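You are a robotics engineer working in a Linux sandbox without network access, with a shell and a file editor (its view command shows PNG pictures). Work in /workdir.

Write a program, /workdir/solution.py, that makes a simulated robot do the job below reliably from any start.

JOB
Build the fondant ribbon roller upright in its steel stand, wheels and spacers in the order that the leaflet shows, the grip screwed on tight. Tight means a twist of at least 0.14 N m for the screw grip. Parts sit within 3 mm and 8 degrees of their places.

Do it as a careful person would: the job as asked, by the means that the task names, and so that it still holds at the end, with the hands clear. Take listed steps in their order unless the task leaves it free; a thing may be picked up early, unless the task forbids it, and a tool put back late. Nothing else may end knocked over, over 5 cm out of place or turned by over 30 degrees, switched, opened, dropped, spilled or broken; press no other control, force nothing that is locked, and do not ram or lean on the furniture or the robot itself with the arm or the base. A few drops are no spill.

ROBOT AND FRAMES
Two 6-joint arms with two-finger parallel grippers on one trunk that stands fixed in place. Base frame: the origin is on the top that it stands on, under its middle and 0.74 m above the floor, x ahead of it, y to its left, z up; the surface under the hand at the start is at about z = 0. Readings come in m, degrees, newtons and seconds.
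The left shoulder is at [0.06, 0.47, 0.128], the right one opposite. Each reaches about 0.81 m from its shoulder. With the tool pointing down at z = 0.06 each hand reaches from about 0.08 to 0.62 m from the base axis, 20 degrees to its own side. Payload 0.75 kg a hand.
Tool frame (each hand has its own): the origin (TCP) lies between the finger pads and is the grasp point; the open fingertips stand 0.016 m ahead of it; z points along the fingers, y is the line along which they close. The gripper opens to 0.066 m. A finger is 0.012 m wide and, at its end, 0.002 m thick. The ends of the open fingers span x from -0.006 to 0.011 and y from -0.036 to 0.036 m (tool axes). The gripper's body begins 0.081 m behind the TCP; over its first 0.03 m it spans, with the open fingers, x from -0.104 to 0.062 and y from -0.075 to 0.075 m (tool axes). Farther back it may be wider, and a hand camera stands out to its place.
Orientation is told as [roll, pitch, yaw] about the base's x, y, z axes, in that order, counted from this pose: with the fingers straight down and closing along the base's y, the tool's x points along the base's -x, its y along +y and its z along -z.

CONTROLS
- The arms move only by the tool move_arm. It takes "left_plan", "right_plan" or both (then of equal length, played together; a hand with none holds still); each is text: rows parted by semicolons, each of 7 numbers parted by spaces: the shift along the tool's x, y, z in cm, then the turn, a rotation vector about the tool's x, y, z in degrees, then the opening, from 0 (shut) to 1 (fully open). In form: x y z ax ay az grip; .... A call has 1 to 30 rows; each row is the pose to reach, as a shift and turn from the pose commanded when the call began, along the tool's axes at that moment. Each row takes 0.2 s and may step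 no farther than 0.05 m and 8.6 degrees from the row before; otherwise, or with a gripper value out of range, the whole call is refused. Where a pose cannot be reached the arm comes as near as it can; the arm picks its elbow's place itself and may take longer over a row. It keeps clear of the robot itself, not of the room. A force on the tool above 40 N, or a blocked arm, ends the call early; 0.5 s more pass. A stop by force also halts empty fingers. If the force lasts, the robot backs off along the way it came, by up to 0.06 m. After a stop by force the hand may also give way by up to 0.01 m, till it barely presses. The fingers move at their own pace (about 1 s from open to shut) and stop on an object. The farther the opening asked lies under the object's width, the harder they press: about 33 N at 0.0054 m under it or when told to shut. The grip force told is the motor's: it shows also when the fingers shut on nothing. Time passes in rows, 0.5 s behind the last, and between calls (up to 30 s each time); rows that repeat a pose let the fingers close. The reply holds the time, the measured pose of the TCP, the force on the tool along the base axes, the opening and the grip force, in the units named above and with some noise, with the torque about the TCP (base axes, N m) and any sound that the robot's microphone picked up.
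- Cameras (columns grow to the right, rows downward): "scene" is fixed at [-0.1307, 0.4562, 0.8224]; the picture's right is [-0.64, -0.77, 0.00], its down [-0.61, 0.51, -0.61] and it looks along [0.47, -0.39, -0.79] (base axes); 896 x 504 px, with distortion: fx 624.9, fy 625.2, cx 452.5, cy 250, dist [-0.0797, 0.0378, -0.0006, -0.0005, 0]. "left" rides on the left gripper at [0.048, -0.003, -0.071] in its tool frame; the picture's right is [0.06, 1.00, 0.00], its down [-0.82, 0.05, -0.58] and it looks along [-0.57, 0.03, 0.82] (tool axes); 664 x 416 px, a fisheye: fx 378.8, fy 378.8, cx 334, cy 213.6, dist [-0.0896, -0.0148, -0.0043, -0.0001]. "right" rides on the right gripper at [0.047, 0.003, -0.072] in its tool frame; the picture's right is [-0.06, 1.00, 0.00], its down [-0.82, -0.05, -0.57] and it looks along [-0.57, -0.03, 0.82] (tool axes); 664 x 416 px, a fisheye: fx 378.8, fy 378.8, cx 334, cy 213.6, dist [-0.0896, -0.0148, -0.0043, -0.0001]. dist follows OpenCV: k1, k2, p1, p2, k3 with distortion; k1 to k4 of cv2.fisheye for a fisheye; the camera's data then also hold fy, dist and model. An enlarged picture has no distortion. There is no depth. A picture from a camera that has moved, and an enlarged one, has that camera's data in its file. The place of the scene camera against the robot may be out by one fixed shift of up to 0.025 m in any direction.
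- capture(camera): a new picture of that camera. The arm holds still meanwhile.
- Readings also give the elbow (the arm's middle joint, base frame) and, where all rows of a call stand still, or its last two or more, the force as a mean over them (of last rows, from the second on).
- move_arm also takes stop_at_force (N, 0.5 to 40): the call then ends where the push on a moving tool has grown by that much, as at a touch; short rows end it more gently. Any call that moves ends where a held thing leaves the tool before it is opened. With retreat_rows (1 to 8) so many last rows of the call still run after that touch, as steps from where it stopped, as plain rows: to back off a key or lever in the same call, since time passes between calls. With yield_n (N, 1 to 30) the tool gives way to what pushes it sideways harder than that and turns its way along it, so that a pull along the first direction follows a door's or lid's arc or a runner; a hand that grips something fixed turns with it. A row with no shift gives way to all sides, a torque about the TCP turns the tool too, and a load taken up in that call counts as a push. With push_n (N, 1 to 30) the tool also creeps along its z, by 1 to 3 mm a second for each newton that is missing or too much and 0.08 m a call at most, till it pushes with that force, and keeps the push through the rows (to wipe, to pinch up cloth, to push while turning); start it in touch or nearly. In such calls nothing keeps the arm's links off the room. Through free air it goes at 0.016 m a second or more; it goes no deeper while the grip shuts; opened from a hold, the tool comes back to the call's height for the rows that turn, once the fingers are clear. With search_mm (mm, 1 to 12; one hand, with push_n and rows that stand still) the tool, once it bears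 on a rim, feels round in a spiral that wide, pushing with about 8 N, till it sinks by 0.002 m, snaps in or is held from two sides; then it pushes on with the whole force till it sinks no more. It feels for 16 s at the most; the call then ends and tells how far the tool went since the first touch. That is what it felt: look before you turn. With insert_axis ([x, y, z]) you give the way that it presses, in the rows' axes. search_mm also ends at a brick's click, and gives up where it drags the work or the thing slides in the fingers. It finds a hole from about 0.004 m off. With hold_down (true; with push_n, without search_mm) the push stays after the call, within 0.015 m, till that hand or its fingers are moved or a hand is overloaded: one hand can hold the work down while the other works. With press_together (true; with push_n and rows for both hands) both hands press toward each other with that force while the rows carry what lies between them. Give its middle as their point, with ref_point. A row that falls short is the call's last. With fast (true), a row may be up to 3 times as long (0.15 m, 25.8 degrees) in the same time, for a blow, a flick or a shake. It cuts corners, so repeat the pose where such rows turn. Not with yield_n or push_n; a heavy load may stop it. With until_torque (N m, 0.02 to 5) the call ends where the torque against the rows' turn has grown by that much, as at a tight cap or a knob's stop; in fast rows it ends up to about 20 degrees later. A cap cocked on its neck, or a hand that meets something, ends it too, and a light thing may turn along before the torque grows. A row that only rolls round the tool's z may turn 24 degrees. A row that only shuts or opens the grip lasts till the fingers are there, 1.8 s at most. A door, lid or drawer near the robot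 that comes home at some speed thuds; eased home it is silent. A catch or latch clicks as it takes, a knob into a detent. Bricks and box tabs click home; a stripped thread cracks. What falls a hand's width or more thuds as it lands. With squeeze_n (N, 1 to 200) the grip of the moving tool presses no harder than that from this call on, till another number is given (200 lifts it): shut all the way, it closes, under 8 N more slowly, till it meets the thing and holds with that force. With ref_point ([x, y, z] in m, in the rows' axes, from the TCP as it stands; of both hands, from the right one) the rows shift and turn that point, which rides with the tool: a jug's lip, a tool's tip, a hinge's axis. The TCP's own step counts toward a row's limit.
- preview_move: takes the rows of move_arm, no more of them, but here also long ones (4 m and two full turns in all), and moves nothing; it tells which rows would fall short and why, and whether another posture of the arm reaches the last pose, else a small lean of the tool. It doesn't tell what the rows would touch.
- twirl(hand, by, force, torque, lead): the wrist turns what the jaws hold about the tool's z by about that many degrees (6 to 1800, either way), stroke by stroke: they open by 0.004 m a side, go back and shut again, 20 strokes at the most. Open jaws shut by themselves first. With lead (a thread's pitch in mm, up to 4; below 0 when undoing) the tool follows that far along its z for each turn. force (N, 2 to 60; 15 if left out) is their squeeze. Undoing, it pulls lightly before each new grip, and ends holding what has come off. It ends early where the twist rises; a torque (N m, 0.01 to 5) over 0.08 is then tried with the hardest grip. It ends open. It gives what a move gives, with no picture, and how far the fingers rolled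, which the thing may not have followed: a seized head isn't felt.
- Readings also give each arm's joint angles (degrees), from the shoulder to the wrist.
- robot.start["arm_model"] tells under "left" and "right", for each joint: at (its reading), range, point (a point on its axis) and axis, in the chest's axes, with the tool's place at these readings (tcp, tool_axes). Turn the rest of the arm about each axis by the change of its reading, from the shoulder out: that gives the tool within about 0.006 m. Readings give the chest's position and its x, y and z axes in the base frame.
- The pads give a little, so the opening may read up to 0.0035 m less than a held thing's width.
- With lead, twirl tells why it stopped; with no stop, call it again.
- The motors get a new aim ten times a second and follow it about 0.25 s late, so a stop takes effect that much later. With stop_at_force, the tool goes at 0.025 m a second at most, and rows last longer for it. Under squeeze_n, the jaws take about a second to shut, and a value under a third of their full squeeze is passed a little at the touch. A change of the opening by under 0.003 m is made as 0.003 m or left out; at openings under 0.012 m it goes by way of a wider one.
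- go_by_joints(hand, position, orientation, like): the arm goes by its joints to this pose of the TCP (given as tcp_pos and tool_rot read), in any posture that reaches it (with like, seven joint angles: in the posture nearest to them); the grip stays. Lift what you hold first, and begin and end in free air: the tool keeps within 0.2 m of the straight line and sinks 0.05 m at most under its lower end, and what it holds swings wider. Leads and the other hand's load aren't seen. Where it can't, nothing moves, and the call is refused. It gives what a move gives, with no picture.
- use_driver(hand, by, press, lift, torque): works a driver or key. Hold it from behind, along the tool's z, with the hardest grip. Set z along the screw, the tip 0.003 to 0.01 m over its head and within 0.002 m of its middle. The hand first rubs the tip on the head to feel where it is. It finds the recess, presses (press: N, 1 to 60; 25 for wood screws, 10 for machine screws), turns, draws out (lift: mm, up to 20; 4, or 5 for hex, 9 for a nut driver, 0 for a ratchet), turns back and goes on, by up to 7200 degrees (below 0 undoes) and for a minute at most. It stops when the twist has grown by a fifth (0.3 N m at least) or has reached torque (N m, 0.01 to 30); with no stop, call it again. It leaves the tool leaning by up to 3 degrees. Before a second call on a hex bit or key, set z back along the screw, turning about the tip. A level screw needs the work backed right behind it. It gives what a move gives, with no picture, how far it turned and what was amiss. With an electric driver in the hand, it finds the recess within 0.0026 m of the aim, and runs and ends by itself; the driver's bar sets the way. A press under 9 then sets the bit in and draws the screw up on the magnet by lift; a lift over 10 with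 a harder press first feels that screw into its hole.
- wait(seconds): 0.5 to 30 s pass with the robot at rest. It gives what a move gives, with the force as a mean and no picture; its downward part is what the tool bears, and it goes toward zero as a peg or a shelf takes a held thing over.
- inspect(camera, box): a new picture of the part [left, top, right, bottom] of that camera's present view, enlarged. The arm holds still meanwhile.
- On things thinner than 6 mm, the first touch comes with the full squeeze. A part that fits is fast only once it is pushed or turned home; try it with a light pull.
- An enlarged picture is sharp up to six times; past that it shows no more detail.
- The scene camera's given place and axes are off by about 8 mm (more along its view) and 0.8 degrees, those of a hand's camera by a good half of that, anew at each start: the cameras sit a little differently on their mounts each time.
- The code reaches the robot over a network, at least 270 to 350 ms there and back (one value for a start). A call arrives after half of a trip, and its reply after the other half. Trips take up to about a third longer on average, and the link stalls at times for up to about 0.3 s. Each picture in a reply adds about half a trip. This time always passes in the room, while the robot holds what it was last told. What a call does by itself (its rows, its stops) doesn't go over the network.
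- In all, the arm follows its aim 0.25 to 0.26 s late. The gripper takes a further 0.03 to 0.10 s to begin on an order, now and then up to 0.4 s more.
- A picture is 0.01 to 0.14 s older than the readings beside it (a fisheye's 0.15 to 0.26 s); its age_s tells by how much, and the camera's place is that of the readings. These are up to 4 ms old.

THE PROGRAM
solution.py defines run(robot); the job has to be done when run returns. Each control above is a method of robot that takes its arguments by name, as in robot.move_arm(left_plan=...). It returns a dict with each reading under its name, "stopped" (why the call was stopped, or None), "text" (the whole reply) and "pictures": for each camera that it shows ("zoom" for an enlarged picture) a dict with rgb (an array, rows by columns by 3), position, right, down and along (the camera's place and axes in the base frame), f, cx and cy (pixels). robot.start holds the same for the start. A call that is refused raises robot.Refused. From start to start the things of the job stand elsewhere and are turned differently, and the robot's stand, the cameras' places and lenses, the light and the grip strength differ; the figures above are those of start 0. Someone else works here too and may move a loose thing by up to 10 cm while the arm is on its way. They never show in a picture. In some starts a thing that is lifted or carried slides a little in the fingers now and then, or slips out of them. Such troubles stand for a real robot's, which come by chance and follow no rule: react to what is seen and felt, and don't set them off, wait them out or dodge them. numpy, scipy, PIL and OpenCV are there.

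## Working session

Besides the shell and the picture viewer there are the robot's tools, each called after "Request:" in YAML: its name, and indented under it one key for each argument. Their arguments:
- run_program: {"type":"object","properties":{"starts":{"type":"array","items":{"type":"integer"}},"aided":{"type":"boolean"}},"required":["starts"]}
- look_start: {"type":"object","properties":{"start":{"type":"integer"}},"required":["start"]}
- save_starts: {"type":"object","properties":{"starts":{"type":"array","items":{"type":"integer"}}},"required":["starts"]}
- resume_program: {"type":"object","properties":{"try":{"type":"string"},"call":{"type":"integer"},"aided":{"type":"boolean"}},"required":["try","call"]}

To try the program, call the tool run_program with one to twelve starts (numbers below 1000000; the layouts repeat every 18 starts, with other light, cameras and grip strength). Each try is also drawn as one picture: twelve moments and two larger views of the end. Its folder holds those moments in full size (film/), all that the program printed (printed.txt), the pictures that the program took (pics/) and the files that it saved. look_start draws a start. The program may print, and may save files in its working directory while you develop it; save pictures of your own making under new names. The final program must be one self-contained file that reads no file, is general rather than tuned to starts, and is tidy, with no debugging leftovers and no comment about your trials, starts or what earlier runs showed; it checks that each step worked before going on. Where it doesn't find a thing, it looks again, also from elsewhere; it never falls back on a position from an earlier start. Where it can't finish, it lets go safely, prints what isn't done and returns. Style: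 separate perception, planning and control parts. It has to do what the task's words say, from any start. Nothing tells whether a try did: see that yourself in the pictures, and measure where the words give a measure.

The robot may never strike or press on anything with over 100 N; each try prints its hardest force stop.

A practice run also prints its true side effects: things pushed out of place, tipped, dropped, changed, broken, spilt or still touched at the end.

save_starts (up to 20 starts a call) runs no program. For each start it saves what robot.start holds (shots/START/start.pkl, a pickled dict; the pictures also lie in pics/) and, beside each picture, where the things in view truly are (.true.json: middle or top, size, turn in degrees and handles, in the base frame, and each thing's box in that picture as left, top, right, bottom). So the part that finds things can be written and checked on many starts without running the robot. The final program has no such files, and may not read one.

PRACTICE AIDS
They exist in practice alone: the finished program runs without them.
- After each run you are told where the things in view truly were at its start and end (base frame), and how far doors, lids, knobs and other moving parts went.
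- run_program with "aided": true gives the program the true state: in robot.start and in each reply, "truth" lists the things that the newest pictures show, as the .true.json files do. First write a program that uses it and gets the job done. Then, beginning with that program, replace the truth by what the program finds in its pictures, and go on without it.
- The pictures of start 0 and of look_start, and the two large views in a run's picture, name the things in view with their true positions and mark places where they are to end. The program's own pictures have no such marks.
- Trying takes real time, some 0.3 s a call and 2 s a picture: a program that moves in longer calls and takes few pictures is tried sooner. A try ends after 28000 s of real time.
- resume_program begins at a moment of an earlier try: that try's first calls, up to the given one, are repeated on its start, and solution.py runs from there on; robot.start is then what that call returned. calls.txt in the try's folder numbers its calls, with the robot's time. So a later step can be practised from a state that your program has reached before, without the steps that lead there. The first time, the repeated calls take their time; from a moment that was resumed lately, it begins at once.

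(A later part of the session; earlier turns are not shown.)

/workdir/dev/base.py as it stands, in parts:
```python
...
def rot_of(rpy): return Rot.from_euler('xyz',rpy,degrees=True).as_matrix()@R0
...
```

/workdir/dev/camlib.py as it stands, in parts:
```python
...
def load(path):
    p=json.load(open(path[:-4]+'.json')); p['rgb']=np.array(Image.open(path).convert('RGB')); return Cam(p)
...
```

```bash
cd /workdir; d=$(ls -d runs/* | tail -1); ls $d; cat $d/printed.txt | sed 's/gap.*//' | cut -c1-190
```

```text
calls.txt
film
film.png
log.pkl
pics
printed.txt
solution.py
arrive t 2.1 err mm [-1.7  4.3  1.6] deg [0.57 0.14 0.5 ] F [-5.4, 6.6, -3.8] T [0.21, 0.23, 0.0] q [48.0, 5.6, 0.0, 78.5, -0.2, 96.5, 3.4] 
wait t 3.4 err mm [-1.   3.5  1.2] deg [0.57 0.14 0.3 ] F [-5.7, 5.4, -2.8] T [0.17, 0.2, 0.04] q [48.1, 5.8, 0.0, 78.4, -0.3, 96.4, 3.3] 
wait t 4.7 err mm [-0.9  3.3  1.3] deg [0.49 0.07 0.3 ] F [-5.4, 6.4, -2.4] T [0.15, 0.22, -0.01] q [48.1, 5.8, 0.0, 78.3, -0.3, 96.4, 3.3] 
wait t 7.6 err mm [-0.9  2.6  1.5] deg [0.49 0.07 0.3 ] F [-4.5, 4.9, -2.5] T [0.13, 0.18, 0.02] q [48.1, 5.9, 0.0, 78.2, -0.3, 96.3, 3.3] 
wait t 13.4 err mm [-0.6  2.2  1.5] deg [0.42 0.   0.2 ] F [-3.7, 3.7, -0.8] T [0.08, 0.1, 0.05] q [48.1, 5.9, 0.0, 78.1, -0.3, 96.3, 3.3] 
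axis [0. 0. 1.]
2  t 14.4 err mm [-0.6  2.1 -0.4] deg [0.42 0.   0.2 ] F [-4.7, 6.6, -5.1] T [-0.23, -0.12, 0.0] q [48.1, 6.0, 0.0, 78.1, -0.3, 96.3, 3.3] 
4  t 15.4 err mm [-0.3  1.6  0.5] deg [ 0.28 -0.14  0.2 ] F [-5.2, 7.7, -5.6] T [-0.23, -0.15, 0.0] q [48.1, 6.0, 0.0, 77.5, -0.3, 96.6, 3.3] 
6  t 16.4 err mm [-0.1  1.2  0.8] deg [ 0.21 -0.21  0.2 ] F [-6.6, 7.1, -6.2] T [-0.2, -0.15, -0.02] q [48.2, 6.0, 0.0, 77.0, -0.3, 97.1, 3.3] 
8  t 17.5 err mm [-0.1  1.1 -1.1] deg [ 0.21 -0.21  0.2 ] F [-6.3, 6.8, -5.7] T [-0.21, -0.13, -0.01] q [48.2, 6.1, 0.0, 76.9, -0.3, 97.1, 3.3] 
10  t 18.5 err mm [-0.1  1.1 -0.7] deg [ 0.21 -0.21  0.2 ] F [-6.8, 7.1, -5.3] T [-0.26, -0.15, 0.01] q [48.2, 6.1, 0.0, 76.4, -0.3, 97.6, 3.2] 
12  t 19.5 err mm [-0.2  1.3 -0.2] deg [ 0.21 -0.21  0.2 ] F [-5.7, 7.4, -5.3] T [-0.23, -0.17, 0.01] q [48.2, 6.2, 0.0, 75.8, -0.3, 98.1, 3.2] 
10  t 20.5 err mm [-0.2  1.2  1.9] deg [ 0.21 -0.21  0.1 ] F [-2.4, 3.9, -0.6] T [0.03, 0.13, -0.01] q [48.2, 6.2, 0.0, 75.7, -0.3, 98.1, 3.2] 
8  t 21.6 err mm [-0.3  0.9  2.6] deg [ 0.28 -0.14  0.1 ] F [1.4, -2.1, 4.4] T [0.19, 0.2, -0.01] q [48.2, 6.2, 0.0, 76.1, -0.3, 97.8, 3.2] 
6  t 22.6 err mm [-0.2  0.6  0.8] deg [ 0.28 -0.14  0.1 ] F [2.5, -2.2, 4.6] T [0.19, 0.2, -0.04] q [48.2, 6.2, 0.0, 76.7, -0.3, 97.3, 3.2] 
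4  t 23.6 err mm [0.  0.6 1.4] deg [ 0.28 -0.14  0.1 ] F [1.9, -2.3, 4.6] T [0.23, 0.19, -0.02] q [48.2, 6.2, 0.0, 77.0, -0.3, 96.9, 3.2] 
2  t 24.6 err mm [0.3 0.3 1.5] deg [ 0.35 -0.07  0.1 ] F [1.7, -2.0, 3.9] T [0.16, 0.19, 0.0] q [48.2, 6.2, 0.0, 77.3, -0.3, 96.7, 3.2] 
0  t 25.6 err mm [-0.3  0.5  0.3] deg [0.49 0.07 0.1 ] F [3.0, -2.4, 4.5] T [0.16, 0.22, 0.03] q [48.2, 6.2, 0.0, 78.0, -0.3, 96.2, 3.2] 
-2  t 26.7 err mm [ 0.2  0.4 -0.3] deg [0.42 0.   0.1 ] F [3.7, -3.3, 3.8] T [0.17, 0.21, -0.01] q [48.2, 6.2, 0.0, 78.4, -0.3, 95.7, 3.2] 
-4  t 27.7 err mm [ 0.   0.6 -0.2] deg [0.49 0.07 0.1 ] F [2.7, -3.8, 3.5] T [0.16, 0.25, -0.01] q [48.2, 6.2, 0.0, 78.9, -0.3, 95.4, 3.2] 
-6  t 28.7 err mm [0.1 0.2 0.4] deg [0.49 0.07 0.1 ] F [2.8, -3.4, 4.5] T [0.19, 0.22, 0.0] q [48.2, 6.2, 0.0, 79.1, -0.3, 95.1, 3.2] 
-8  t 29.7 err mm [0.3 0.  0.9] deg [0.42 0.   0.1 ] F [2.3, -3.3, 4.3] T [0.2, 0.2, 0.01] q [48.3, 6.2, 0.0, 79.4, -0.3, 94.8, 3.2] 
-10  t 30.8 err mm [ 0.2 -0.1  0.3] deg [0.42 0.   0.1 ] F [3.2, -3.1, 4.3] T [0.2, 0.22, 0.0] q [48.3, 6.2, 0.0, 79.9, -0.3, 94.2, 3.2] 
-12  t 31.8 err mm [ 0.2  0.2 -1.3] deg [0.64 0.07 0.1 ] F [3.1, -3.4, 4.3] T [0.19, 0.21, -0.01] q [48.3, 6.2, 0.0, 80.5, -0.3, 93.8, 3.2] 
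-10  t 32.8 err mm [ 0.2  0.3 -3.4] deg [ 0.64  0.07 -0.  ] F [-2.7, 0.6, -2.7] T [-0.09, -0.1, 0.04] q [48.2, 6.2, 0.0, 80.6, -0.3, 93.8, 3.2] 
-8  t 33.9 err mm [-0.1  0.8 -3.8] deg [ 0.71  0.14 -0.  ] F [-4.1, 5.4, -4.5] T [-0.23, -0.18, 0.02] q [48.2, 6.2, 0.0, 80.3, -0.3, 94.1, 3.2] 
-6  t 34.9 err mm [-0.5  0.8 -3.9] deg [ 0.71  0.14 -0.  ] F [-3.3, 5.1, -5.1] T [-0.24, -0.15, 0.02] q [48.2, 6.2, 0.0, 79.9, -0.3, 94.6, 3.2] 
-4  t 36.0 err mm [-0.3  0.9 -3.6] deg [ 0.78  0.21 -0.  ] F [-3.6, 4.4, -5.0] T [-0.22, -0.2, -0.01] q [48.3, 6.3, 0.0, 79.5, -0.3, 95.0, 3.2] 
-2  t 37.0 err mm [-0.1  0.3 -2.2] deg [ 0.57 -0.   -0.  ] F [-5.6, 6.7, -5.4] T [-0.22, -0.18, 0.0] q [48.3, 6.3, 0.0, 78.8, -0.3, 95.3, 3.2] 
0  t 38.0 err mm [ 0.1  0.1 -1.6] deg [ 0.49 -0.07 -0.  ] F [-5.3, 5.9, -5.3] T [-0.22, -0.18, -0.01] q [48.3, 6.3, 0.0, 78.3, -0.3, 95.7, 3.2] 
axis [ 0.707 -0.707  0.   ]
2  t 39.0 err mm [-0.6  0.6 -0.4] deg [ 0.21 -0.21  0.  ] F [-6.0, 8.1, -6.0] T [-0.24, -0.14, -0.02] q [48.3, 6.3, 0.0, 78.0, -0.3, 95.8, 3.2] 
4  t 40.1 err mm [-0.5  0.1  0.3] deg [ 0.21 -0.21  0.  ] F [-6.3, 8.0, -7.1] T [-0.22, -0.17, 0.0] q [48.3, 6.8, 0.0, 77.3, -0.3, 96.0, 3.2] 
6  t 41.1 err mm [-1.   0.1  0.4] deg [ 0.21 -0.21  0.  ] F [-6.9, 7.7, -6.1] T [-0.22, -0.19, 0.0] q [48.3, 7.2, 0.0, 76.7, -0.3, 96.2, 3.2] 
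8  t 42.1 err mm [-0.9 -0.1  0.4] deg [ 0.28 -0.14 -0.  ] F [-7.3, 6.8, -5.9] T [-0.22, -0.16, 0.07] q [48.3, 7.7, 0.0, 76.1, -0.3, 96.4, 3.2] 
10  t 43.2 err mm [-1.6  0.7  0.4] deg [ 0.21 -0.21  0.  ] F [-7.5, 6.4, -4.6] T [-0.21, -0.17, 0.02] q [48.3, 7.9, 0.0, 75.7, -0.3, 96.5, 3.2] 
12  t 44.2 err mm [-1.   0.6  1.3] deg [ 0.21 -0.21  0.  ] F [-6.6, 7.6, -5.4] T [-0.2, -0.16, -0.01] q [48.3, 8.4, 0.0, 74.9, -0.3, 96.7, 3.2] 
10  t 45.2 err mm [ 0.7 -0.7  1.3] deg [ 0.21 -0.21  0.  ] F [-0.8, 1.1, 0.6] T [-0.04, -0.02, -0.01] q [48.2, 8.4, 0.0, 74.9, -0.3, 96.8, 3.2] 
8  t 46.3 err mm [ 1.6 -1.6 -0.3] deg [ 0.49 -0.07 -0.  ] F [3.0, -2.1, 4.0] T [0.1, 0.12, -0.01] q [48.2, 8.4, 0.0, 75.2, -0.3, 96.7, 3.2] 
6  t 47.3 err mm [ 1.7 -1.4 -5.1] deg [ 1.06  0.49 -0.  ] F [5.3, -6.7, 4.5] T [0.17, 0.2, 0.04] q [48.2, 8.4, 0.0, 76.2, -0.3, 96.6, 3.1] 
4  t 48.3 err mm [ 2.4 -2.2 -7. ] deg [ 1.2   0.64 -0.  ] F [6.2, -7.3, 4.3] T [0.21, 0.2, -0.01] q [48.2, 8.4, 0.0, 76.5, -0.3, 96.5, 3.1] 
2  t 49.4 err mm [ 3.3 -2.6 -9.5] deg [ 1.48  0.92 -0.01] F [8.6, -8.6, 4.5] T [0.21, 0.18, 0.0] q [48.2, 8.4, 0.0, 77.0, -0.3, 96.4, 3.1] 
0  t 50.4 err mm [ 3.8 -3.4 -9.7] deg [ 1.48  0.92 -0.01] F [8.4, -8.1, 3.6] T [0.12, 0.15, -0.02] q [48.2, 8.1, 0.0, 77.4, -0.3, 96.2, 3.1] 
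-2  t 51.5 err mm [ 3.8 -3.2 -9.1] deg [ 1.41  0.85 -0.01] F [9.1, -9.4, 3.7] T [0.09, 0.14, -0.01] q [48.2, 7.7, 0.0, 77.8, -0.3, 96.2, 3.1] 
-4  t 52.5 err mm [ 3.6 -2.8 -9.5] deg [ 1.48  0.92 -0.01] F [8.9, -9.5, 4.0] T [0.18, 0.2, -0.02] q [48.2, 7.2, 0.0, 78.5, -0.3, 96.0, 3.1] 
-6  t 53.5 err mm [ 3.7 -2.6 -9. ] deg [ 1.48  0.92 -0.01] F [8.1, -8.4, 4.7] T [0.18, 0.23, -0.01] q [48.2, 6.8, 0.0, 79.1, -0.3, 95.8, 3.1] 
-8  t 54.5 err mm [ 3.3 -1.9 -8.7] deg [ 1.48  0.92 -0.01] F [8.8, -8.1, 5.0] T [0.19, 0.22, -0.03] q [48.2, 6.3, 0.0, 79.7, -0.3, 95.8, 3.1] 
-10  t 55.5 err mm [ 3.4 -1.7 -8.5] deg [ 1.48  0.92 -0.01] F [7.7, -8.3, 4.8] T [0.19, 0.21, -0.03] q [48.2, 5.9, 0.0, 80.2, -0.3, 95.7, 3.1] 
-12  t 56.6 err mm [ 3.1 -2.2 -8.7] deg [ 1.41  0.85 -0.11] F [8.8, -8.1, 3.5] T [0.21, 0.2, -0.01] q [48.3, 5.4, 0.0, 80.7, -0.3, 95.5, 3.2] 
-10  t 57.6 err mm [ 1.6 -0.8 -8.6] deg [ 1.41  0.85 -0.11] F [1.9, -3.3, 0.5] T [0.2, 0.18, -0.02] q [48.3, 5.4, 0.0, 80.8, -0.4, 95.5, 3.2] 
-8  t 58.6 err mm [ 0.2  0.  -7.4] deg [ 1.27  0.71 -0.1 ] F [-1.9, 2.8, -4.4] T [0.03, 0.07, -0.01] q [48.3, 5.4, 0.0, 80.6, -0.4, 95.5, 3.2] 
-6  t 59.6 err mm [ 0.4 -0.3 -3.2] deg [ 0.71  0.14 -0.1 ] F [-3.5, 3.8, -5.1] T [-0.21, -0.18, 0.01] q [48.3, 5.4, 0.0, 79.8, -0.4, 95.5, 3.2] 
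-4  t 60.6 err mm [ 0.   0.2 -0.3] deg [ 0.42 -0.14 -0.1 ] F [-5.3, 6.6, -5.9] T [-0.22, -0.18, -0.05] q [48.3, 5.4, 0.0, 79.2, -0.4, 95.7, 3.2] 
-2  t 61.6 err mm [-1.   0.9  1.5] deg [ 0.28 -0.28 -0.1 ] F [-6.8, 6.6, -6.3] T [-0.21, -0.16, -0.03] q [48.3, 5.5, 0.0, 78.8, -0.4, 95.8, 3.2] 
0  t 62.7 err mm [-1.   0.6  0.7] deg [ 0.28 -0.28 -0.1 ] F [-6.2, 7.4, -5.8] T [-0.28, -0.17, -0.02] q [48.3, 5.9, 0.0, 78.3, -0.4, 95.9, 3.2] 
axis [0.707 0.707 0.   ]
2  t 63.7 err mm [-1.3 -0.   0.8] deg [ 0.28 -0.28 -0.  ] F [-5.2, 4.9, -3.6] T [-0.22, -0.13, 0.02] q [48.2, 6.0, 0.0, 78.3, -0.4, 95.9, 3.1] 
4  t 64.7 err mm [-1.6 -0.4  0.8] deg [ 0.28 -0.28 -0.  ] F [-2.6, 2.7, -1.1] T [0.0, -0.05, 0.0] q [47.9, 6.0, 0.0, 78.2, -0.4, 95.9, 2.9] 
6  t 65.8 err mm [-1.1 -0.5  0.8] deg [ 0.28 -0.28 -0.  ] F [-1.8, 0.9, 0.3] T [-0.03, -0.04, 0.02] q [47.6, 6.0, 0.0, 78.2, -0.4, 95.9, 2.5] 
8  t 66.8 err mm [-0.8 -0.3  0.6] deg [ 0.35 -0.21 -0.  ] F [-2.2, 1.5, -1.4] T [0.0, 0.02, 0.0] q [47.2, 6.0, 0.0, 78.2, -0.4, 95.9, 2.2] 
10  t 67.8 err mm [-1.3 -1.1  0.7] deg [ 0.35 -0.21 -0.  ] F [-2.9, 3.0, -0.5] T [0.0, 0.02, 0.02] q [47.0, 6.0, 0.0, 78.2, -0.4, 95.9, 2.0] 
12  t 68.8 err mm [-1.2 -1.2  0.4] deg [ 0.35 -0.21 -0.  ] F [-1.2, 1.7, -0.5] T [-0.11, -0.11, 0.01] q [46.8, 6.1, 0.0, 78.2, -0.4, 95.9, 1.7] 
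10  t 69.8 err mm [0.3 0.3 0.4] deg [ 0.35 -0.21 -0.  ] F [-2.5, 2.6, -2.1] T [-0.12, -0.12, -0.03] q [46.8, 6.1, 0.0, 78.2, -0.4, 95.9, 1.7] 
8  t 70.9 err mm [0.  0.3 0.4] deg [ 0.35 -0.21 -0.1 ] F [-3.5, 3.2, -2.6] T [-0.13, -0.11, -0.01] q [47.1, 6.1, 0.0, 78.2, -0.4, 95.9, 1.9] 
6  t 71.9 err mm [0.3 0.8 0.5] deg [ 0.35 -0.21 -0.1 ] F [-2.9, 4.4, -2.2] T [-0.14, -0.14, 0.0] q [47.3, 6.1, 0.0, 78.2, -0.4, 95.9, 2.2] 
4  t 73.0 err mm [-0.1  0.2  0.6] deg [ 0.35 -0.21 -0.1 ] F [-1.5, 1.9, 0.3] T [0.03, 0.02, -0.09] q [47.7, 6.1, 0.0, 78.2, -0.4, 95.9, 2.5] 
2  t 74.0 err mm [-0.1  0.6  0.3] deg [ 0.35 -0.21 -0.1 ] F [-1.2, 2.7, 0.4] T [0.06, 0.03, -0.03] q [48.0, 6.1, 0.0, 78.2, -0.4, 95.9, 2.8] 
0  t 75.0 err mm [-0.1  0.4  0.5] deg [ 0.35 -0.21 -0.1 ] F [-3.1, 4.3, -3.3] T [-0.1, -0.1, -0.02] q [48.3, 6.1, 0.0, 78.2, -0.4, 95.9, 3.1] 
-2  t 76.0 err mm [-0.6  0.5  0.4] deg [ 0.35 -0.21 -0.1 ] F [-1.6, 2.7, 0.1] T [0.02, 0.06, 0.0] q [48.6, 6.1, 0.0, 78.2, -0.4, 95.9, 3.5] 
-4  t 77.0 err mm [-0.5  0.5  0.3] deg [ 0.35 -0.21 -0.1 ] F [-6.5, 6.7, -4.5] T [-0.15, -0.15, 0.01] q [48.9, 6.1, 0.0, 78.2, -0.4, 95.9, 3.7] 
-6  t 78.0 err mm [0.2 1.2 0.6] deg [ 0.35 -0.21 -0.1 ] F [-5.9, 6.6, -5.4] T [-0.23, -0.17, -0.06] q [49.1, 6.1, 0.0, 78.1, -0.4, 95.9, 3.9] 
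-8  t 79.1 err mm [0.8 1.7 0.8] deg [ 0.28 -0.28 -0.1 ] F [-5.3, 7.0, -4.6] T [-0.21, -0.2, -0.02] q [49.2, 6.1, 0.0, 78.0, -0.4, 96.0, 4.1] 
-10  t 80.1 err mm [0.6 1.5 1.2] deg [ 0.28 -0.28 -0.1 ] F [-4.7, 5.2, -4.4] T [-0.2, -0.16, -0.03] q [49.6, 6.1, 0.0, 78.0, -0.4, 96.0, 4.4] 
-12  t 81.1 err mm [-0.2  1.2  1.2] deg [ 0.28 -0.28 -0.1 ] F [-2.3, 4.1, -1.8] T [-0.03, -0.01, -0.01] q [50.0, 6.1, 0.0, 78.0, -0.4, 96.0, 4.8] 
-10  t 82.2 err mm [-1.5 -0.2  1.2] deg [ 0.28 -0.28 -0.  ] F [-3.6, 3.3, -1.8] T [-0.05, -0.04, 0.0] q [50.0, 6.1, 0.0, 78.0, -0.4, 96.0, 4.9] 
-8  t 83.2 err mm [-1.  -0.2  1. ] deg [ 0.28 -0.28 -0.  ] F [-2.8, 1.5, -0.3] T [-0.02, -0.04, 0.05] q [49.6, 6.2, 0.0, 78.0, -0.4, 96.0, 4.6] 
-6  t 84.3 err mm [-1.   0.1  1.1] deg [ 0.28 -0.28 -0.  ] F [-3.5, 3.6, -4.0] T [-0.21, -0.16, 0.01] q [49.3, 6.2, 0.0, 77.9, -0.4, 96.0, 4.2] 
-4  t 85.3 err mm [-0.4 -0.4  1. ] deg [ 0.35 -0.21 -0.  ] F [-4.8, 4.5, -3.4] T [-0.16, -0.18, 0.01] q [49.0, 6.2, 0.0, 77.9, -0.4, 96.0, 3.9] 
-2  t 86.3 err mm [-1.  -1.1  1. ] deg [ 0.28 -0.28 -0.  ] F [-3.9, 4.5, -3.6] T [-0.18, -0.15, 0.04] q [48.8, 6.2, 0.0, 77.9, -0.4, 96.1, 3.7] 
0  t 87.3 err mm [ 0.1 -0.6  1.1] deg [ 0.35 -0.21 -0.  ] F [0.5, -1.1, 1.9] T [0.02, 0.05, 0.03] q [48.4, 6.2, 0.0, 77.8, -0.4, 96.1, 3.3] 
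plain t 89.4 err mm [ 0.1  2.  -0.4] deg [ 0.71  0.14 -0.1 ] F [3.5, -3.7, 5.1] T [0.19, 0.2, -0.03] q [48.1, 6.2, 0.0, 78.1, -0.4, 96.3, 2.9] 
dither t 92.0 err mm [ 0.   0.1 -1. ] deg [ 0.49 -0.21 -0.  ] F [-2.9, 3.1, -3.3] T [-0.08, -0.22, 0.03] q [48.3, 6.3, 0.0, 78.2, -0.5, 95.9, 3.3] 
plain t 94.4 err mm [0.  1.6 0.2] deg [ 0.21 -0.35  0.  ] F [-7.0, 6.9, -4.7] T [-0.17, -0.17, 0.02] q [48.2, 5.8, 0.0, 78.5, -0.4, 95.6, 3.1] 
dither t 97.1 err mm [ 1.1 -0.6 -4.5] deg [ 0.64 -0.07 -0.  ] F [0.8, 0.5, -1.5] T [-0.09, -0.06, -0.02] q [48.3, 6.6, 0.0, 78.4, -0.4, 95.5, 3.2] 
plain t 99.5 err mm [ 1.7 -3.4 -9.7] deg [ 1.27  0.56 -0.11] F [7.5, -9.6, 4.6] T [0.17, 0.11, 0.0] q [48.5, 7.6, 0.0, 78.2, -0.4, 95.7, 3.3] 
dither t 102.2 err mm [ 1.6 -2.1 -7.6] deg [1.13 0.57 0.2 ] F [4.4, -4.3, 1.5] T [0.1, 0.14, -0.02] q [48.3, 7.4, 0.0, 78.0, -0.3, 95.9, 3.4] 
plain t 104.6 err mm [ 0.5  2.6 -0.5] deg [ 0.07 -0.35  0.2 ] F [-5.9, 7.5, -5.5] T [-0.21, -0.19, -0.02] q [48.0, 5.7, 0.0, 78.9, -0.3, 95.3, 3.1] 
dither t 107.2 err mm [ 1.3  1.1 -0.9] deg [ 0.57 -0.14 -0.  ] F [-1.6, 1.0, -0.4] T [0.03, 0.06, -0.02] q [48.1, 6.3, 0.0, 78.1, -0.5, 95.9, 3.1] 
```

```bash
cd /workdir/dev && cat > kin.py <<'EOF'
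import numpy as np
from scipy.spatial.transform import Rotation as Rot
IDX=[0,1,3,4,5,6]
def rv(v): return Rot.from_rotvec(v).as_matrix()
class Kin:
    def __init__(s,start,h):
        m=start['arm_model'][h]; c=np.array([0,0,0.128])
        s.q0=np.radians(m['at'])[IDX]; s.pt=np.array(m['point'])[IDX]+c; a=np.array(m['axis'])[IDX]; s.ax=a/np.linalg.norm(a,axis=1,keepdims=True)
        s.tcp=np.array(m['tcp'])+c; u,_,vt=np.linalg.svd(np.array(m['tool_axes']).T); s.R=u@vt
        s.lim=np.radians(m['range'])[IDX]
    def fk(s,q,full=False):
        R=np.eye(3); t=np.zeros(3); pts=[];axs=[]
        for i in range(6):
            pts.append(R@s.pt[i]+t); axs.append(R@s.ax[i])
            Ri=rv(s.ax[i]*(q[i]-s.q0[i])); t=t+R@(s.pt[i]-Ri@s.pt[i]); R=R@Ri
        p=R@s.tcp+t; Rt=R@s.R
        if not full: return p,Rt
        pts=np.array(pts);axs=np.array(axs)
        J=np.vstack([np.cross(axs,p-pts).T,axs.T]); return p,Rt,J,pts
    def ik(s,p,R,q):
        q=np.array(q,float)
        for _ in range(30):
            a,b,J,_p=s.fk(q,True); e=np.r_[p-a,Rot.from_matrix(R@b.T).as_rotvec()]
            if np.linalg.norm(e)<1e-8: break
            d=np.linalg.solve(J.T@J+1e-7*np.eye(6),J.T@e); q+=d*min(1,0.4/np.abs(d).max())
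        return q
EOF
cat > a1.py <<'EOF'
import sys,pickle
from base import *; from kin import *
np.set_printoptions(linewidth=200,suppress=True)
L=pickle.load(open(sys.argv[1]+'/log.pkl','rb')); h='left'; K=Kin(L[0][2],h)
print(np.round(K.fk(np.zeros(6),True)[3],4),K.fk(np.zeros(6)))
for name,kw,d,cmd in L[1:]:
    q=np.radians(d[h+'_joint angles'])[IDX]; p=np.array(d[h+'_tcp_pos']); R=rot_of(d[h+'_tool_rot'])
    qr=K.ik(p,R,q); qc=K.ik(*cmd[h],q); J=K.fk(q,True)[2]
    tau=J.T@np.r_[d[h+'_contact_force'],d[h+'_torque']]
    print(name[:4],np.round(np.degrees(qr),2),'c-q',np.round(np.degrees(qc-q),2),'r-q',np.round(np.degrees(qr-q),2),'tau',np.round(tau,2))
EOF
python3 a1.py ../runs/003_start9
```

```text
[[0.06   0.47   0.08  ]
 [0.06   0.47   0.128 ]
 [0.1196 0.47   0.428 ]
 [0.1196 0.47   0.628 ]
 [0.1196 0.47   0.7281]
 [0.1197 0.47   0.8328]] (array([0.11960991, 0.47003202, 0.92776756]), array([[ 0.999999  ,  0.00108473, -0.00090514],
       [-0.00108474,  0.99999941, -0.00001523],
       [ 0.00090512,  0.00001621,  0.99999959]]))
move [48.02  5.62 78.53 -0.27 96.42  3.45] c-q [ 0.12  0.5  -0.29  0.2  -0.76 -0.32] r-q [ 0.02  0.02  0.03 -0.07 -0.08  0.05] tau [-0.16  0.72  2.87 -0.05  2.   -0.  ]
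wait [48.03  5.83 78.34 -0.28 96.4   3.25] c-q [ 0.02  0.3  -0.19  0.3  -0.66 -0.22] r-q [-0.07  0.03 -0.06  0.02  0.   -0.05] tau [0.2  0.38 2.42 0.16 1.82 0.04]
wait [48.04  5.81 78.35 -0.28 96.31  3.26] c-q [ 0.02  0.3  -0.09  0.3  -0.66 -0.22] r-q [-0.06  0.01  0.05  0.02 -0.09 -0.04] tau [-0.1   0.15  2.38  0.02  1.93 -0.01]
wait [48.11  5.91 78.17 -0.28 96.38  3.33] c-q [ 0.02  0.2   0.01  0.3  -0.56 -0.22] r-q [ 0.01  0.01 -0.03  0.02  0.08  0.03] tau [0.   0.36 2.08 0.06 1.54 0.02]
wait [48.12  5.94 78.13 -0.29 96.29  3.24] c-q [ 0.02  0.2   0.11  0.3  -0.56 -0.22] r-q [ 0.02  0.04  0.03  0.01 -0.01 -0.06] tau [ 0.05 -0.21  1.24  0.07  1.17  0.05]
move [48.13  5.96 78.09 -0.29 96.32  3.25] c-q [ 0.02  0.15 -0.33  0.3  -0.16 -0.22] r-q [ 0.03 -0.04 -0.01  0.01  0.02 -0.05] tau [-0.36  0.73  2.62 -0.11  1.35  0.  ]
move [48.15  6.   77.48 -0.3  96.69  3.27] c-q [ 0.02  0.19 -0.17  0.3  -0.07 -0.22] r-q [ 0.05  0.   -0.02  0.    0.09 -0.03] tau [-0.5   0.74  2.92 -0.21  1.56  0.  ]
move [48.17  6.07 76.94 -0.3  97.05  3.29] c-q [-0.08  0.24 -0.12  0.3  -0.17 -0.22] r-q [-0.03  0.07 -0.06 -0.   -0.05 -0.01] tau [ 0.08  0.91  3.18  0.07  1.68 -0.02]
move [48.18  6.09 76.9  -0.3  97.08  3.3 ] c-q [-0.08  0.19 -0.47  0.3   0.23 -0.22] r-q [-0.02 -0.01 -0.   -0.   -0.02 -0.  ] tau [ 0.06  0.78  2.96  0.08  1.61 -0.01]
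move [48.18  6.15 76.36 -0.31 97.56  3.29] c-q [-0.08  0.24 -0.43  0.3   0.14 -0.12] r-q [-0.02  0.05 -0.04 -0.01 -0.04  0.09] tau [0.11 0.47 2.86 0.13 1.67 0.01]
move [48.17  6.18 75.84 -0.31 98.05  3.28] c-q [-0.08  0.2  -0.29  0.3   0.04 -0.12] r-q [-0.03 -0.02  0.04 -0.01 -0.05  0.08] tau [-0.28  0.53  2.76 -0.11  1.57  0.01]
move [48.18  6.2  75.8  -0.31 98.07  3.19] c-q [-0.08  0.14  0.27  0.3  -0.36 -0.12] r-q [-0.02 -0.    0.1  -0.01 -0.03 -0.01] tau [-0.31 -0.26  1.   -0.08  1.01 -0.01]
move [48.22  6.26 75.96 -0.3  97.94  3.23] c-q [-0.08  0.09  0.33  0.3  -0.47 -0.12] r-q [ 0.02  0.06 -0.14  0.    0.14  0.03] tau [ 0.15 -1.1  -1.43  0.09 -0.22 -0.01]
move [48.24  6.22 76.75 -0.3  97.2   3.25] c-q [-0.08  0.04  0.18  0.3  -0.37 -0.12] r-q [ 0.04  0.02  0.05  0.   -0.1   0.05] tau [-0.11 -1.09 -1.63 -0.06 -0.38 -0.04]
move [48.22  6.21 77.03 -0.3  96.93  3.23] c-q [-0.08 -0.01  0.33  0.3  -0.37 -0.12] r-q [0.02 0.01 0.03 0.   0.03 0.03] tau [ 0.07 -1.11 -1.56  0.01 -0.3  -0.02]
move [48.21  6.33 77.25 -0.29 96.7   3.23] c-q [-0.08 -0.05  0.47  0.3  -0.56 -0.12] r-q [ 0.01  0.13 -0.05  0.01 -0.    0.03] tau [ 0.03 -0.94 -1.35  0.04 -0.28 -0.  ]
move [48.25  6.29 77.91 -0.28 96.27  3.27] c-q [-0.08 -0.1   0.21  0.3  -0.46 -0.12] r-q [ 0.05  0.09 -0.09  0.02  0.07  0.07] tau [-0.27 -1.02 -1.71 -0.08 -0.48  0.03]
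move [48.21  6.25 78.46 -0.29 95.66  3.23] c-q [-0.08 -0.14  0.24  0.3  -0.36 -0.12] r-q [ 0.01  0.05  0.06  0.01 -0.04  0.03] tau [-0.2  -0.62 -1.71 -0.07 -0.71 -0.01]
move [48.21  6.23 78.85 -0.28 95.39  3.23] c-q [-0.08 -0.17  0.17  0.3  -0.45 -0.12] r-q [ 0.01  0.03 -0.05  0.02 -0.01  0.03] tau [ 0.22 -0.53 -1.56  0.18 -0.63 -0.01]
move [48.23  6.28 79.06 -0.28 95.13  3.26] c-q [-0.08 -0.2   0.4   0.3  -0.54 -0.12] r-q [ 0.03  0.08 -0.04  0.02  0.03  0.06] tau [ 0.07 -0.95 -1.82  0.07 -0.58 -0.  ]
move [48.24  6.24 79.39 -0.29 94.74  3.26] c-q [-0.18 -0.23  0.52  0.3  -0.64 -0.12] r-q [-0.06  0.04 -0.01  0.01 -0.06  0.06] tau [ 0.18 -0.93 -1.7   0.11 -0.51  0.01]
move [48.26  6.2  79.94 -0.29 94.23  3.29] c-q [-0.18 -0.26  0.44  0.3  -0.43 -0.12] r-q [-0.04  0.    0.04  0.01  0.03  0.09] tau [-0.12 -0.88 -1.78 -0.04 -0.59 -0.  ]
move [48.27  6.26 80.56 -0.37 93.76  3.3 ] c-q [-0.18 -0.29  0.26  0.3  -0.42 -0.12] r-q [-0.03  0.06  0.06 -0.07 -0.04  0.1 ] tau [-0.01 -0.89 -1.84  0.02 -0.63 -0.01]
move [48.26  6.24 80.6  -0.38 93.73  3.19] c-q [-0.08 -0.26 -0.26  0.3  -0.03 -0.12] r-q [ 0.06  0.04 -0.   -0.08 -0.07 -0.01] tau [0.59 0.67 1.08 0.31 0.31 0.04]
move [48.24  6.22 80.33 -0.37 94.13  3.17] c-q [-0.08 -0.23 -0.38  0.3   0.06 -0.12] r-q [ 0.04  0.02  0.03 -0.07  0.03 -0.03] tau [-0.24  0.71  2.27 -0.09  1.05  0.02]
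move [48.29  6.19 80.   -0.37 94.49  3.21] c-q [-0.08 -0.2  -0.4   0.3  -0.04 -0.12] r-q [ 0.09 -0.01  0.1  -0.07 -0.11  0.01] tau [-0.39  1.03  2.31 -0.14  0.91  0.02]
move [48.25  6.3  79.41 -0.36 95.06  3.17] c-q [-0.18 -0.27 -0.43  0.3  -0.05 -0.12] r-q [-0.05  0.   -0.09 -0.06  0.06 -0.03] tau [-0.09  1.    2.19 -0.04  0.82 -0.01]
move [48.3   6.26 78.81 -0.38 95.4   3.21] c-q [-0.18 -0.24 -0.16  0.3   0.04 -0.12] r-q [-0.   -0.04  0.01 -0.08  0.1   0.01] tau [-0.12  0.79  2.84 -0.04  1.45  0.  ]
move [48.3   6.3  78.26 -0.39 95.81  3.21] c-q [-0.18 -0.2  -0.09  0.3   0.04 -0.12] r-q [-0.   -0.   -0.04 -0.09  0.11  0.01] tau [ 0.01  0.83  2.65  0.02  1.29 -0.01]
move [48.27  6.34 77.98 -0.3  95.75  3.19] c-q [-0.19  0.21 -0.32  0.3   0.06 -0.14] r-q [-0.03  0.04 -0.02 -0.   -0.05 -0.01] tau [-0.35  0.85  3.22 -0.12  1.73 -0.02]
move [48.29  6.84 77.18 -0.3  96.04  3.21] c-q [-0.21  0.12 -0.16  0.3  -0.01 -0.16] r-q [-0.01  0.04 -0.12 -0.    0.04  0.01] tau [-0.25  1.27  3.56 -0.1   1.75  0.  ]
move [48.33  7.18 76.72 -0.3  96.17  3.25] c-q [-0.22  0.12 -0.1   0.3  -0.08 -0.17] r-q [ 0.03 -0.02  0.02 -0.   -0.03  0.05] tau [0.   0.85 3.26 0.02 1.77 0.  ]
move [48.31  7.73 75.99 -0.3  96.45  3.23] c-q [-0.24  0.03 -0.04  0.3  -0.14 -0.19] r-q [ 0.01  0.03 -0.11  0.    0.05  0.03] tau [0.29 0.86 3.15 0.21 1.71 0.07]
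move [48.3   7.85 75.83 -0.3  96.39  3.22] c-q [-0.25  0.25 -0.19  0.3  -0.1  -0.2 ] r-q [-0.   -0.05  0.13 -0.   -0.11  0.02] tau [0.5  0.36 2.72 0.28 1.68 0.02]
move [48.23  8.37 74.95 -0.3  96.74  3.15] c-q [-0.27  0.16  0.05  0.3  -0.16 -0.22] r-q [-0.07 -0.03  0.05 -0.    0.04 -0.05] tau [-0.05  0.67  3.01 -0.01  1.75 -0.01]
move [48.19  8.4  74.92 -0.3  96.75  3.1 ] c-q [-0.15 -0.25  0.61  0.3  -0.4  -0.2 ] r-q [-0.01  0.    0.02 -0.   -0.05 -0.1 ] tau [-0.05 -0.45  0.   -0.02  0.23 -0.01]
move [48.23  8.44 75.18 -0.39 96.76  3.14] c-q [-0.14 -0.67  0.86  0.3  -0.44 -0.19] r-q [ 0.03  0.04 -0.02 -0.09  0.06 -0.06] tau [-0.32 -1.01 -1.63 -0.15 -0.55 -0.01]
move [48.2   8.45 76.08 -0.34 96.64  3.11] c-q [-0.12 -1.08  0.4   0.3  -0.48 -0.07] r-q [-0.    0.05 -0.12 -0.04  0.04  0.01] tau [ 0.17 -0.53 -2.53  0.13 -1.42  0.04]
move [48.21  8.37 76.56 -0.33 96.44  3.13] c-q [-0.11 -1.48  0.64  0.3  -0.51 -0.06] r-q [ 0.01 -0.03  0.06 -0.03 -0.06  0.03] tau [ 0.12 -0.31 -2.63  0.05 -1.6  -0.01]
move [48.16  8.39 77.02 -0.31 96.36  3.07] c-q [-0.09 -1.89  0.68  0.3  -0.54 -0.04] r-q [-0.04 -0.01  0.02 -0.01 -0.04 -0.03] tau [-0.26 -0.14 -3.17 -0.14 -2.12 -0.  ]
move [48.2   8.18 77.35 -0.31 96.25  3.11] c-q [-0.08 -2.    0.81  0.3  -0.46 -0.02] r-q [-0.    0.08 -0.05 -0.01  0.05  0.01] tau [-0.31  0.08 -2.92 -0.14 -2.11 -0.02]
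move [48.2   7.68 77.89 -0.32 96.1   3.11] c-q [-0.06 -2.    0.93  0.3  -0.58 -0.01] r-q [-0.   -0.02  0.09 -0.02 -0.1   0.01] tau [-0.18  0.19 -3.23 -0.06 -2.43 -0.01]
move [48.19  7.26 78.53 -0.31 95.98  3.11] c-q [-0.04 -1.9   0.76  0.3  -0.5   0.01] r-q [-0.01  0.06  0.03 -0.01 -0.02  0.01] tau [-0.08  0.18 -3.21 -0.03 -2.31 -0.02]
move [48.18  6.85 78.98 -0.31 95.95  3.1 ] c-q [-0.03 -1.9   0.67  0.3  -0.42  0.02] r-q [-0.02  0.05 -0.12 -0.01  0.15 -0.  ] tau [-0.15 -0.22 -3.17 -0.04 -2.01 -0.01]
move [48.17  6.27 79.68 -0.31 95.82  3.09] c-q [-0.01 -1.8   0.58  0.3  -0.53  0.04] r-q [-0.03 -0.03 -0.02 -0.01  0.02 -0.01] tau [-0.4  -0.29 -3.3  -0.2  -2.06 -0.03]
move [48.16  5.86 80.18 -0.31 95.74  3.08] c-q [ 0.01 -1.8   0.59  0.3  -0.54  0.06] r-q [-0.04 -0.04 -0.02 -0.01  0.04 -0.02] tau [-0.04 -0.28 -3.15 -0.01 -1.95 -0.03]
move [48.26  5.42 80.78 -0.32 95.47  3.08] c-q [-0.08 -1.7   0.59  0.3  -0.44 -0.03] r-q [-0.04  0.02  0.08 -0.02 -0.03 -0.12] tau [-0.43  0.31 -2.87 -0.23 -2.07 -0.01]
move [48.27  5.41 80.77 -0.32 95.49  3.09] c-q [-0.09 -1.3  -0.01  0.4  -0.34 -0.04] r-q [-0.03  0.01 -0.03  0.08 -0.01 -0.11] tau [ 0.32  0.5  -0.55  0.16 -0.47 -0.02]
move [48.33  5.38 80.58 -0.33 95.51  3.16] c-q [-0.11 -0.9  -0.32  0.4  -0.23 -0.06] r-q [ 0.03 -0.02 -0.02  0.07  0.01 -0.04] tau [-0.16  1.36  1.96 -0.05  0.72 -0.01]
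move [48.35  5.38 79.76 -0.37 95.53  3.16] c-q [-0.13 -0.5  -0.03  0.4  -0.12 -0.08] r-q [ 0.05 -0.02 -0.04  0.03  0.03 -0.04] tau [0.02 1.07 2.14 0.03 0.74 0.01]
move [48.34  5.43 79.15 -0.39 95.7   3.15] c-q [-0.14 -0.1   0.06  0.4  -0.2  -0.09] r-q [ 0.04  0.03 -0.05  0.01 -0.   -0.05] tau [-0.13  0.96  2.92 -0.06  1.4  -0.05]
move [48.37  5.48 78.73 -0.4  95.86  3.18] c-q [-0.16  0.2  -0.07  0.4  -0.18 -0.11] r-q [ 0.07 -0.02 -0.07 -0.    0.06 -0.02] tau [ 0.28  1.01  3.22  0.17  1.62 -0.03]
move [48.38  5.91 78.33 -0.4  95.84  3.19] c-q [-0.18  0.2  -0.09  0.4  -0.16 -0.12] r-q [ 0.08  0.01  0.03 -0.   -0.06 -0.01] tau [-0.11  0.74  3.04  0.01  1.6  -0.02]
move [48.18  5.94 78.27 -0.4  95.86  3.09] c-q [-0.37  0.08 -0.06  0.4  -0.17 -0.32] r-q [-0.02 -0.06 -0.03 -0.   -0.04 -0.01] tau [0.21 0.28 2.03 0.17 1.17 0.02]
move [47.96  5.94 78.28 -0.41 95.86  2.87] c-q [-0.36  0.06  0.06  0.4  -0.17 -0.41] r-q [ 0.06 -0.06  0.08 -0.01 -0.04 -0.03] tau [ 0.04 -0.07  0.93 -0.01  0.71  0.  ]
move [47.62  6.   78.19 -0.41 95.88  2.54] c-q [-0.36  0.05  0.08  0.4  -0.18 -0.31] r-q [ 0.02 -0.   -0.01 -0.01 -0.02  0.04] tau [ 0.26 -0.4   0.18  0.13  0.33  0.02]
move [47.26  6.06 78.15 -0.4  95.95  2.17] c-q [-0.25  0.03  0.1   0.4  -0.18 -0.3 ] r-q [ 0.06  0.06 -0.05 -0.    0.05 -0.03] tau [ 0.23  0.24  0.87  0.13  0.53 -0.  ]
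move [47.1   6.1  78.09 -0.4  95.98  2.01] c-q [-0.35  0.02  0.12  0.4  -0.19 -0.39] r-q [ 0.1   0.1  -0.11 -0.    0.08  0.01] tau [ 0.   -0.3   0.87  0.03  0.85  0.02]
move [46.81  6.1  78.13 -0.4  95.93  1.72] c-q [-0.44 -0.09  0.13  0.4  -0.19 -0.39] r-q [ 0.01  0.   -0.07 -0.    0.03  0.02] tau [-0.13 -0.21  0.34 -0.06  0.26  0.01]
move [46.79  6.1  78.13 -0.4  95.93  1.7 ] c-q [-0.15 -0.08  0.12  0.4  -0.19 -0.09] r-q [-0.01  0.   -0.07 -0.    0.03 -0.  ] tau [ 0.04  0.21  1.07  0.01  0.55 -0.03]
move [47.11  6.07 78.17 -0.4  95.92  1.92] c-q [-0.15 -0.07  0.1   0.4  -0.18 -0.  ] r-q [ 0.01 -0.03 -0.03 -0.    0.02  0.02] tau [ 0.15  0.26  1.41  0.09  0.77 -0.01]
move [47.34  6.06 78.17 -0.4  95.94  2.15] c-q [-0.06 -0.05  0.08  0.4  -0.18 -0.01] r-q [ 0.04 -0.04 -0.03 -0.    0.04 -0.05] tau [-0.34  0.02  1.34 -0.17  0.84  0.  ]
move [47.74  6.12 78.08 -0.4  95.97  2.55] c-q [-0.16 -0.04  0.06  0.4  -0.17 -0.01] r-q [ 0.04  0.02 -0.12 -0.    0.07  0.05] tau [ 0.02 -0.38  0.36 -0.03  0.52 -0.09]
move [47.99  6.07 78.2  -0.4  95.9   2.8 ] c-q [-0.17 -0.02  0.04  0.4  -0.17 -0.02] r-q [-0.01 -0.03 -0.   -0.    0.   -0.  ] tau [-0.33 -0.43  0.42 -0.2   0.63 -0.03]
move [48.3   6.13 78.09 -0.4  95.96  3.11] c-q [-0.18  0.    0.01  0.4  -0.16 -0.02] r-q [-0.    0.03 -0.11  0.    0.06  0.01] tau [-0.2   0.5   1.74 -0.11  0.91 -0.02]
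move [48.63  6.07 78.18 -0.4  95.93  3.44] c-q [-0.18  0.03 -0.02  0.4  -0.15 -0.13] r-q [ 0.03 -0.03 -0.02  0.    0.03 -0.06] tau [-0.23 -0.36  0.55 -0.09  0.67 -0.  ]
move [48.91  6.1  78.15 -0.4  95.92  3.72] c-q [-0.19  0.05 -0.05  0.4  -0.15 -0.04] r-q [ 0.01  0.   -0.05  0.    0.02  0.02] tau [0.17 0.4  2.71 0.09 1.65 0.01]
move [49.06  6.12 78.07 -0.4  95.99  3.87] c-q [-0.1   0.08  0.01  0.4  -0.14  0.06] r-q [-0.04  0.02 -0.03  0.    0.09 -0.03] tau [ 0.1   0.73  2.82  0.06  1.48 -0.06]
move [49.26  6.09 78.07 -0.4  95.92  4.07] c-q [ 0.1   0.11  0.07  0.4  -0.23  0.15] r-q [ 0.06 -0.01  0.07 -0.   -0.08 -0.03] tau [-0.21  0.42  2.56 -0.12  1.46 -0.02]
move [49.59  6.13 77.94 -0.4  96.01  4.4 ] c-q [-0.01  0.14  0.03  0.4  -0.22  0.14] r-q [-0.01  0.03 -0.06 -0.    0.01  0.  ] tau [ 0.1   0.59  2.24  0.06  1.14 -0.03]
move [50.    6.11 77.97 -0.4  96.    4.81] c-q [-0.12  0.17 -0.01  0.4  -0.21  0.03] r-q [-0.    0.01 -0.03 -0.    0.    0.01] tau [-0.34  0.1   1.29 -0.16  0.89 -0.01]
move [49.99  6.12 77.95 -0.4  96.01  4.9 ] c-q [-0.41  0.14  0.03  0.4  -0.22 -0.36] r-q [-0.01  0.02 -0.05 -0.    0.01 -0.  ] tau [0.24 0.04 1.29 0.13 0.9  0.  ]
move [49.64  6.15 77.96 -0.4  95.98  4.55] c-q [-0.3   0.01  0.07  0.4  -0.23 -0.35] r-q [ 0.04 -0.05 -0.04 -0.   -0.02 -0.05] tau [ 0.4  -0.29  0.55  0.21  0.55  0.05]
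move [49.3   6.07 78.04 -0.4  95.97  4.21] c-q [-0.3  -0.02  0.21  0.4  -0.24 -0.24] r-q [ 0.   -0.13  0.14 -0.   -0.03  0.01] tau [0.1  0.68 1.78 0.08 0.74 0.01]
move [48.99  6.27 77.8  -0.4  96.11  3.9 ] c-q [-0.29 -0.05  0.25  0.4  -0.25 -0.24] r-q [-0.01  0.07 -0.1   0.    0.11 -0.  ] tau [0.24 0.28 1.88 0.11 1.07 0.01]
move [48.84  6.2  77.9  -0.4  95.99  3.75] c-q [-0.38 -0.07  0.28  0.4  -0.35 -0.33] r-q [ 0.04 -0.   -0.   -0.   -0.11  0.05] tau [-0.06  0.44  1.84 -0.    0.95  0.04]
move [48.37  6.32 77.72 -0.4  96.14  3.28] c-q [-0.28 -0.1   0.41  0.4  -0.36 -0.22] r-q [-0.03  0.12 -0.08  0.    0.04 -0.02] tau [ 0.11 -0.55 -0.71  0.09 -0.18  0.03]
move [47.72  6.28 76.26 -0.37 98.24  2.61] c-q [-0.32 -0.29 -0.63  0.4   0.17 -0.27] r-q [ 0.02 -0.02 -0.04  0.03  0.04  0.01] tau [0.25 1.02 2.11 0.13 0.8  0.  ]
move [48.1   6.24 78.11 -0.37 96.32  2.92] c-q [ 0.02 -0.1   0.11  0.4  -0.56  0.18] r-q [0.   0.04 0.01 0.03 0.02 0.02] tau [-0.02 -1.08 -2.1  -0.01 -0.73 -0.03]
move [48.36  6.23 78.24 -0.49 95.81  3.27] c-q [-0.18 -0.2   0.01  0.5  -0.16 -0.22] r-q [ 0.06 -0.07  0.04  0.01 -0.09 -0.03] tau [ 0.    0.57  1.5  -0.09  0.64  0.03]
move [48.11  1.82 86.38 -0.43 93.28  3.04] c-q [-0.05 -1.89  0.94  0.4  -0.5   0.  ] r-q [ 0.01  0.02 -0.02 -0.03 -0.02  0.04] tau [ 0.28 -0.09 -2.8   0.07 -1.75  0.  ]
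move [48.17  5.81 78.55 -0.41 95.61  3.09] c-q [-0.08  0.3  -0.29  0.4   0.14 -0.02] r-q [-0.03  0.01  0.05 -0.01  0.01 -0.01] tau [0.21 0.38 2.83 0.11 1.72 0.02]
move [48.31  6.56 78.48 -0.48 95.44  3.21] c-q [-0.18 -0.5  -0.19  0.4   0.24 -0.12] r-q [ 0.01 -0.04  0.08 -0.08 -0.06  0.01] tau [-0.34  0.5   0.31 -0.17 -0.14 -0.02]
move [49.76 11.25 72.9  -0.42 95.73  4.48] c-q [-0.13  0.29 -0.13  0.4   0.09  0.12] r-q [-0.04  0.05 -0.   -0.02  0.03 -0.02] tau [-0.16  0.71  3.09 -0.05  1.84  0.01]
move [48.48  7.61 78.09 -0.43 95.67  3.29] c-q [-0.38 -1.5   0.01  0.4   0.04 -0.22] r-q [-0.02  0.01 -0.11 -0.03 -0.03 -0.01] tau [ 0.31 -0.25 -3.31  0.11 -2.2  -0.  ]
move [48.32  7.36 78.02 -0.33 95.89  3.44] c-q [-0.18 -1.3   0.21  0.3  -0.16 -0.32] r-q [ 0.02 -0.04  0.02 -0.03 -0.01  0.04] tau [-0.14  0.28 -1.35 -0.05 -1.05 -0.02]
move [44.18  5.79 81.15 -0.32 94.5  -0.59] c-q [-0.44 -1.33  0.23  0.29 -0.24 -0.69] r-q [-0.02 -0.01  0.05 -0.02  0.    0.01] tau [-0.   -0.37 -3.17  0.04 -1.91  0.02]
move [47.97  5.64 78.91 -0.32 95.32  3.1 ] c-q [ 0.12  0.4  -0.69  0.3   0.44 -0.02] r-q [-0.03 -0.06  0.01 -0.02  0.02 -0.  ] tau [-0.24  0.7   2.99 -0.12  1.62 -0.02]
move [48.12  6.33 78.09 -0.49 95.96  3.02] c-q [ 0.02 -0.2   0.11  0.5  -0.16 -0.02] r-q [ 0.02  0.03 -0.01  0.01  0.06 -0.08] tau [ 0.22 -0.    0.49  0.13  0.42 -0.02]
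```

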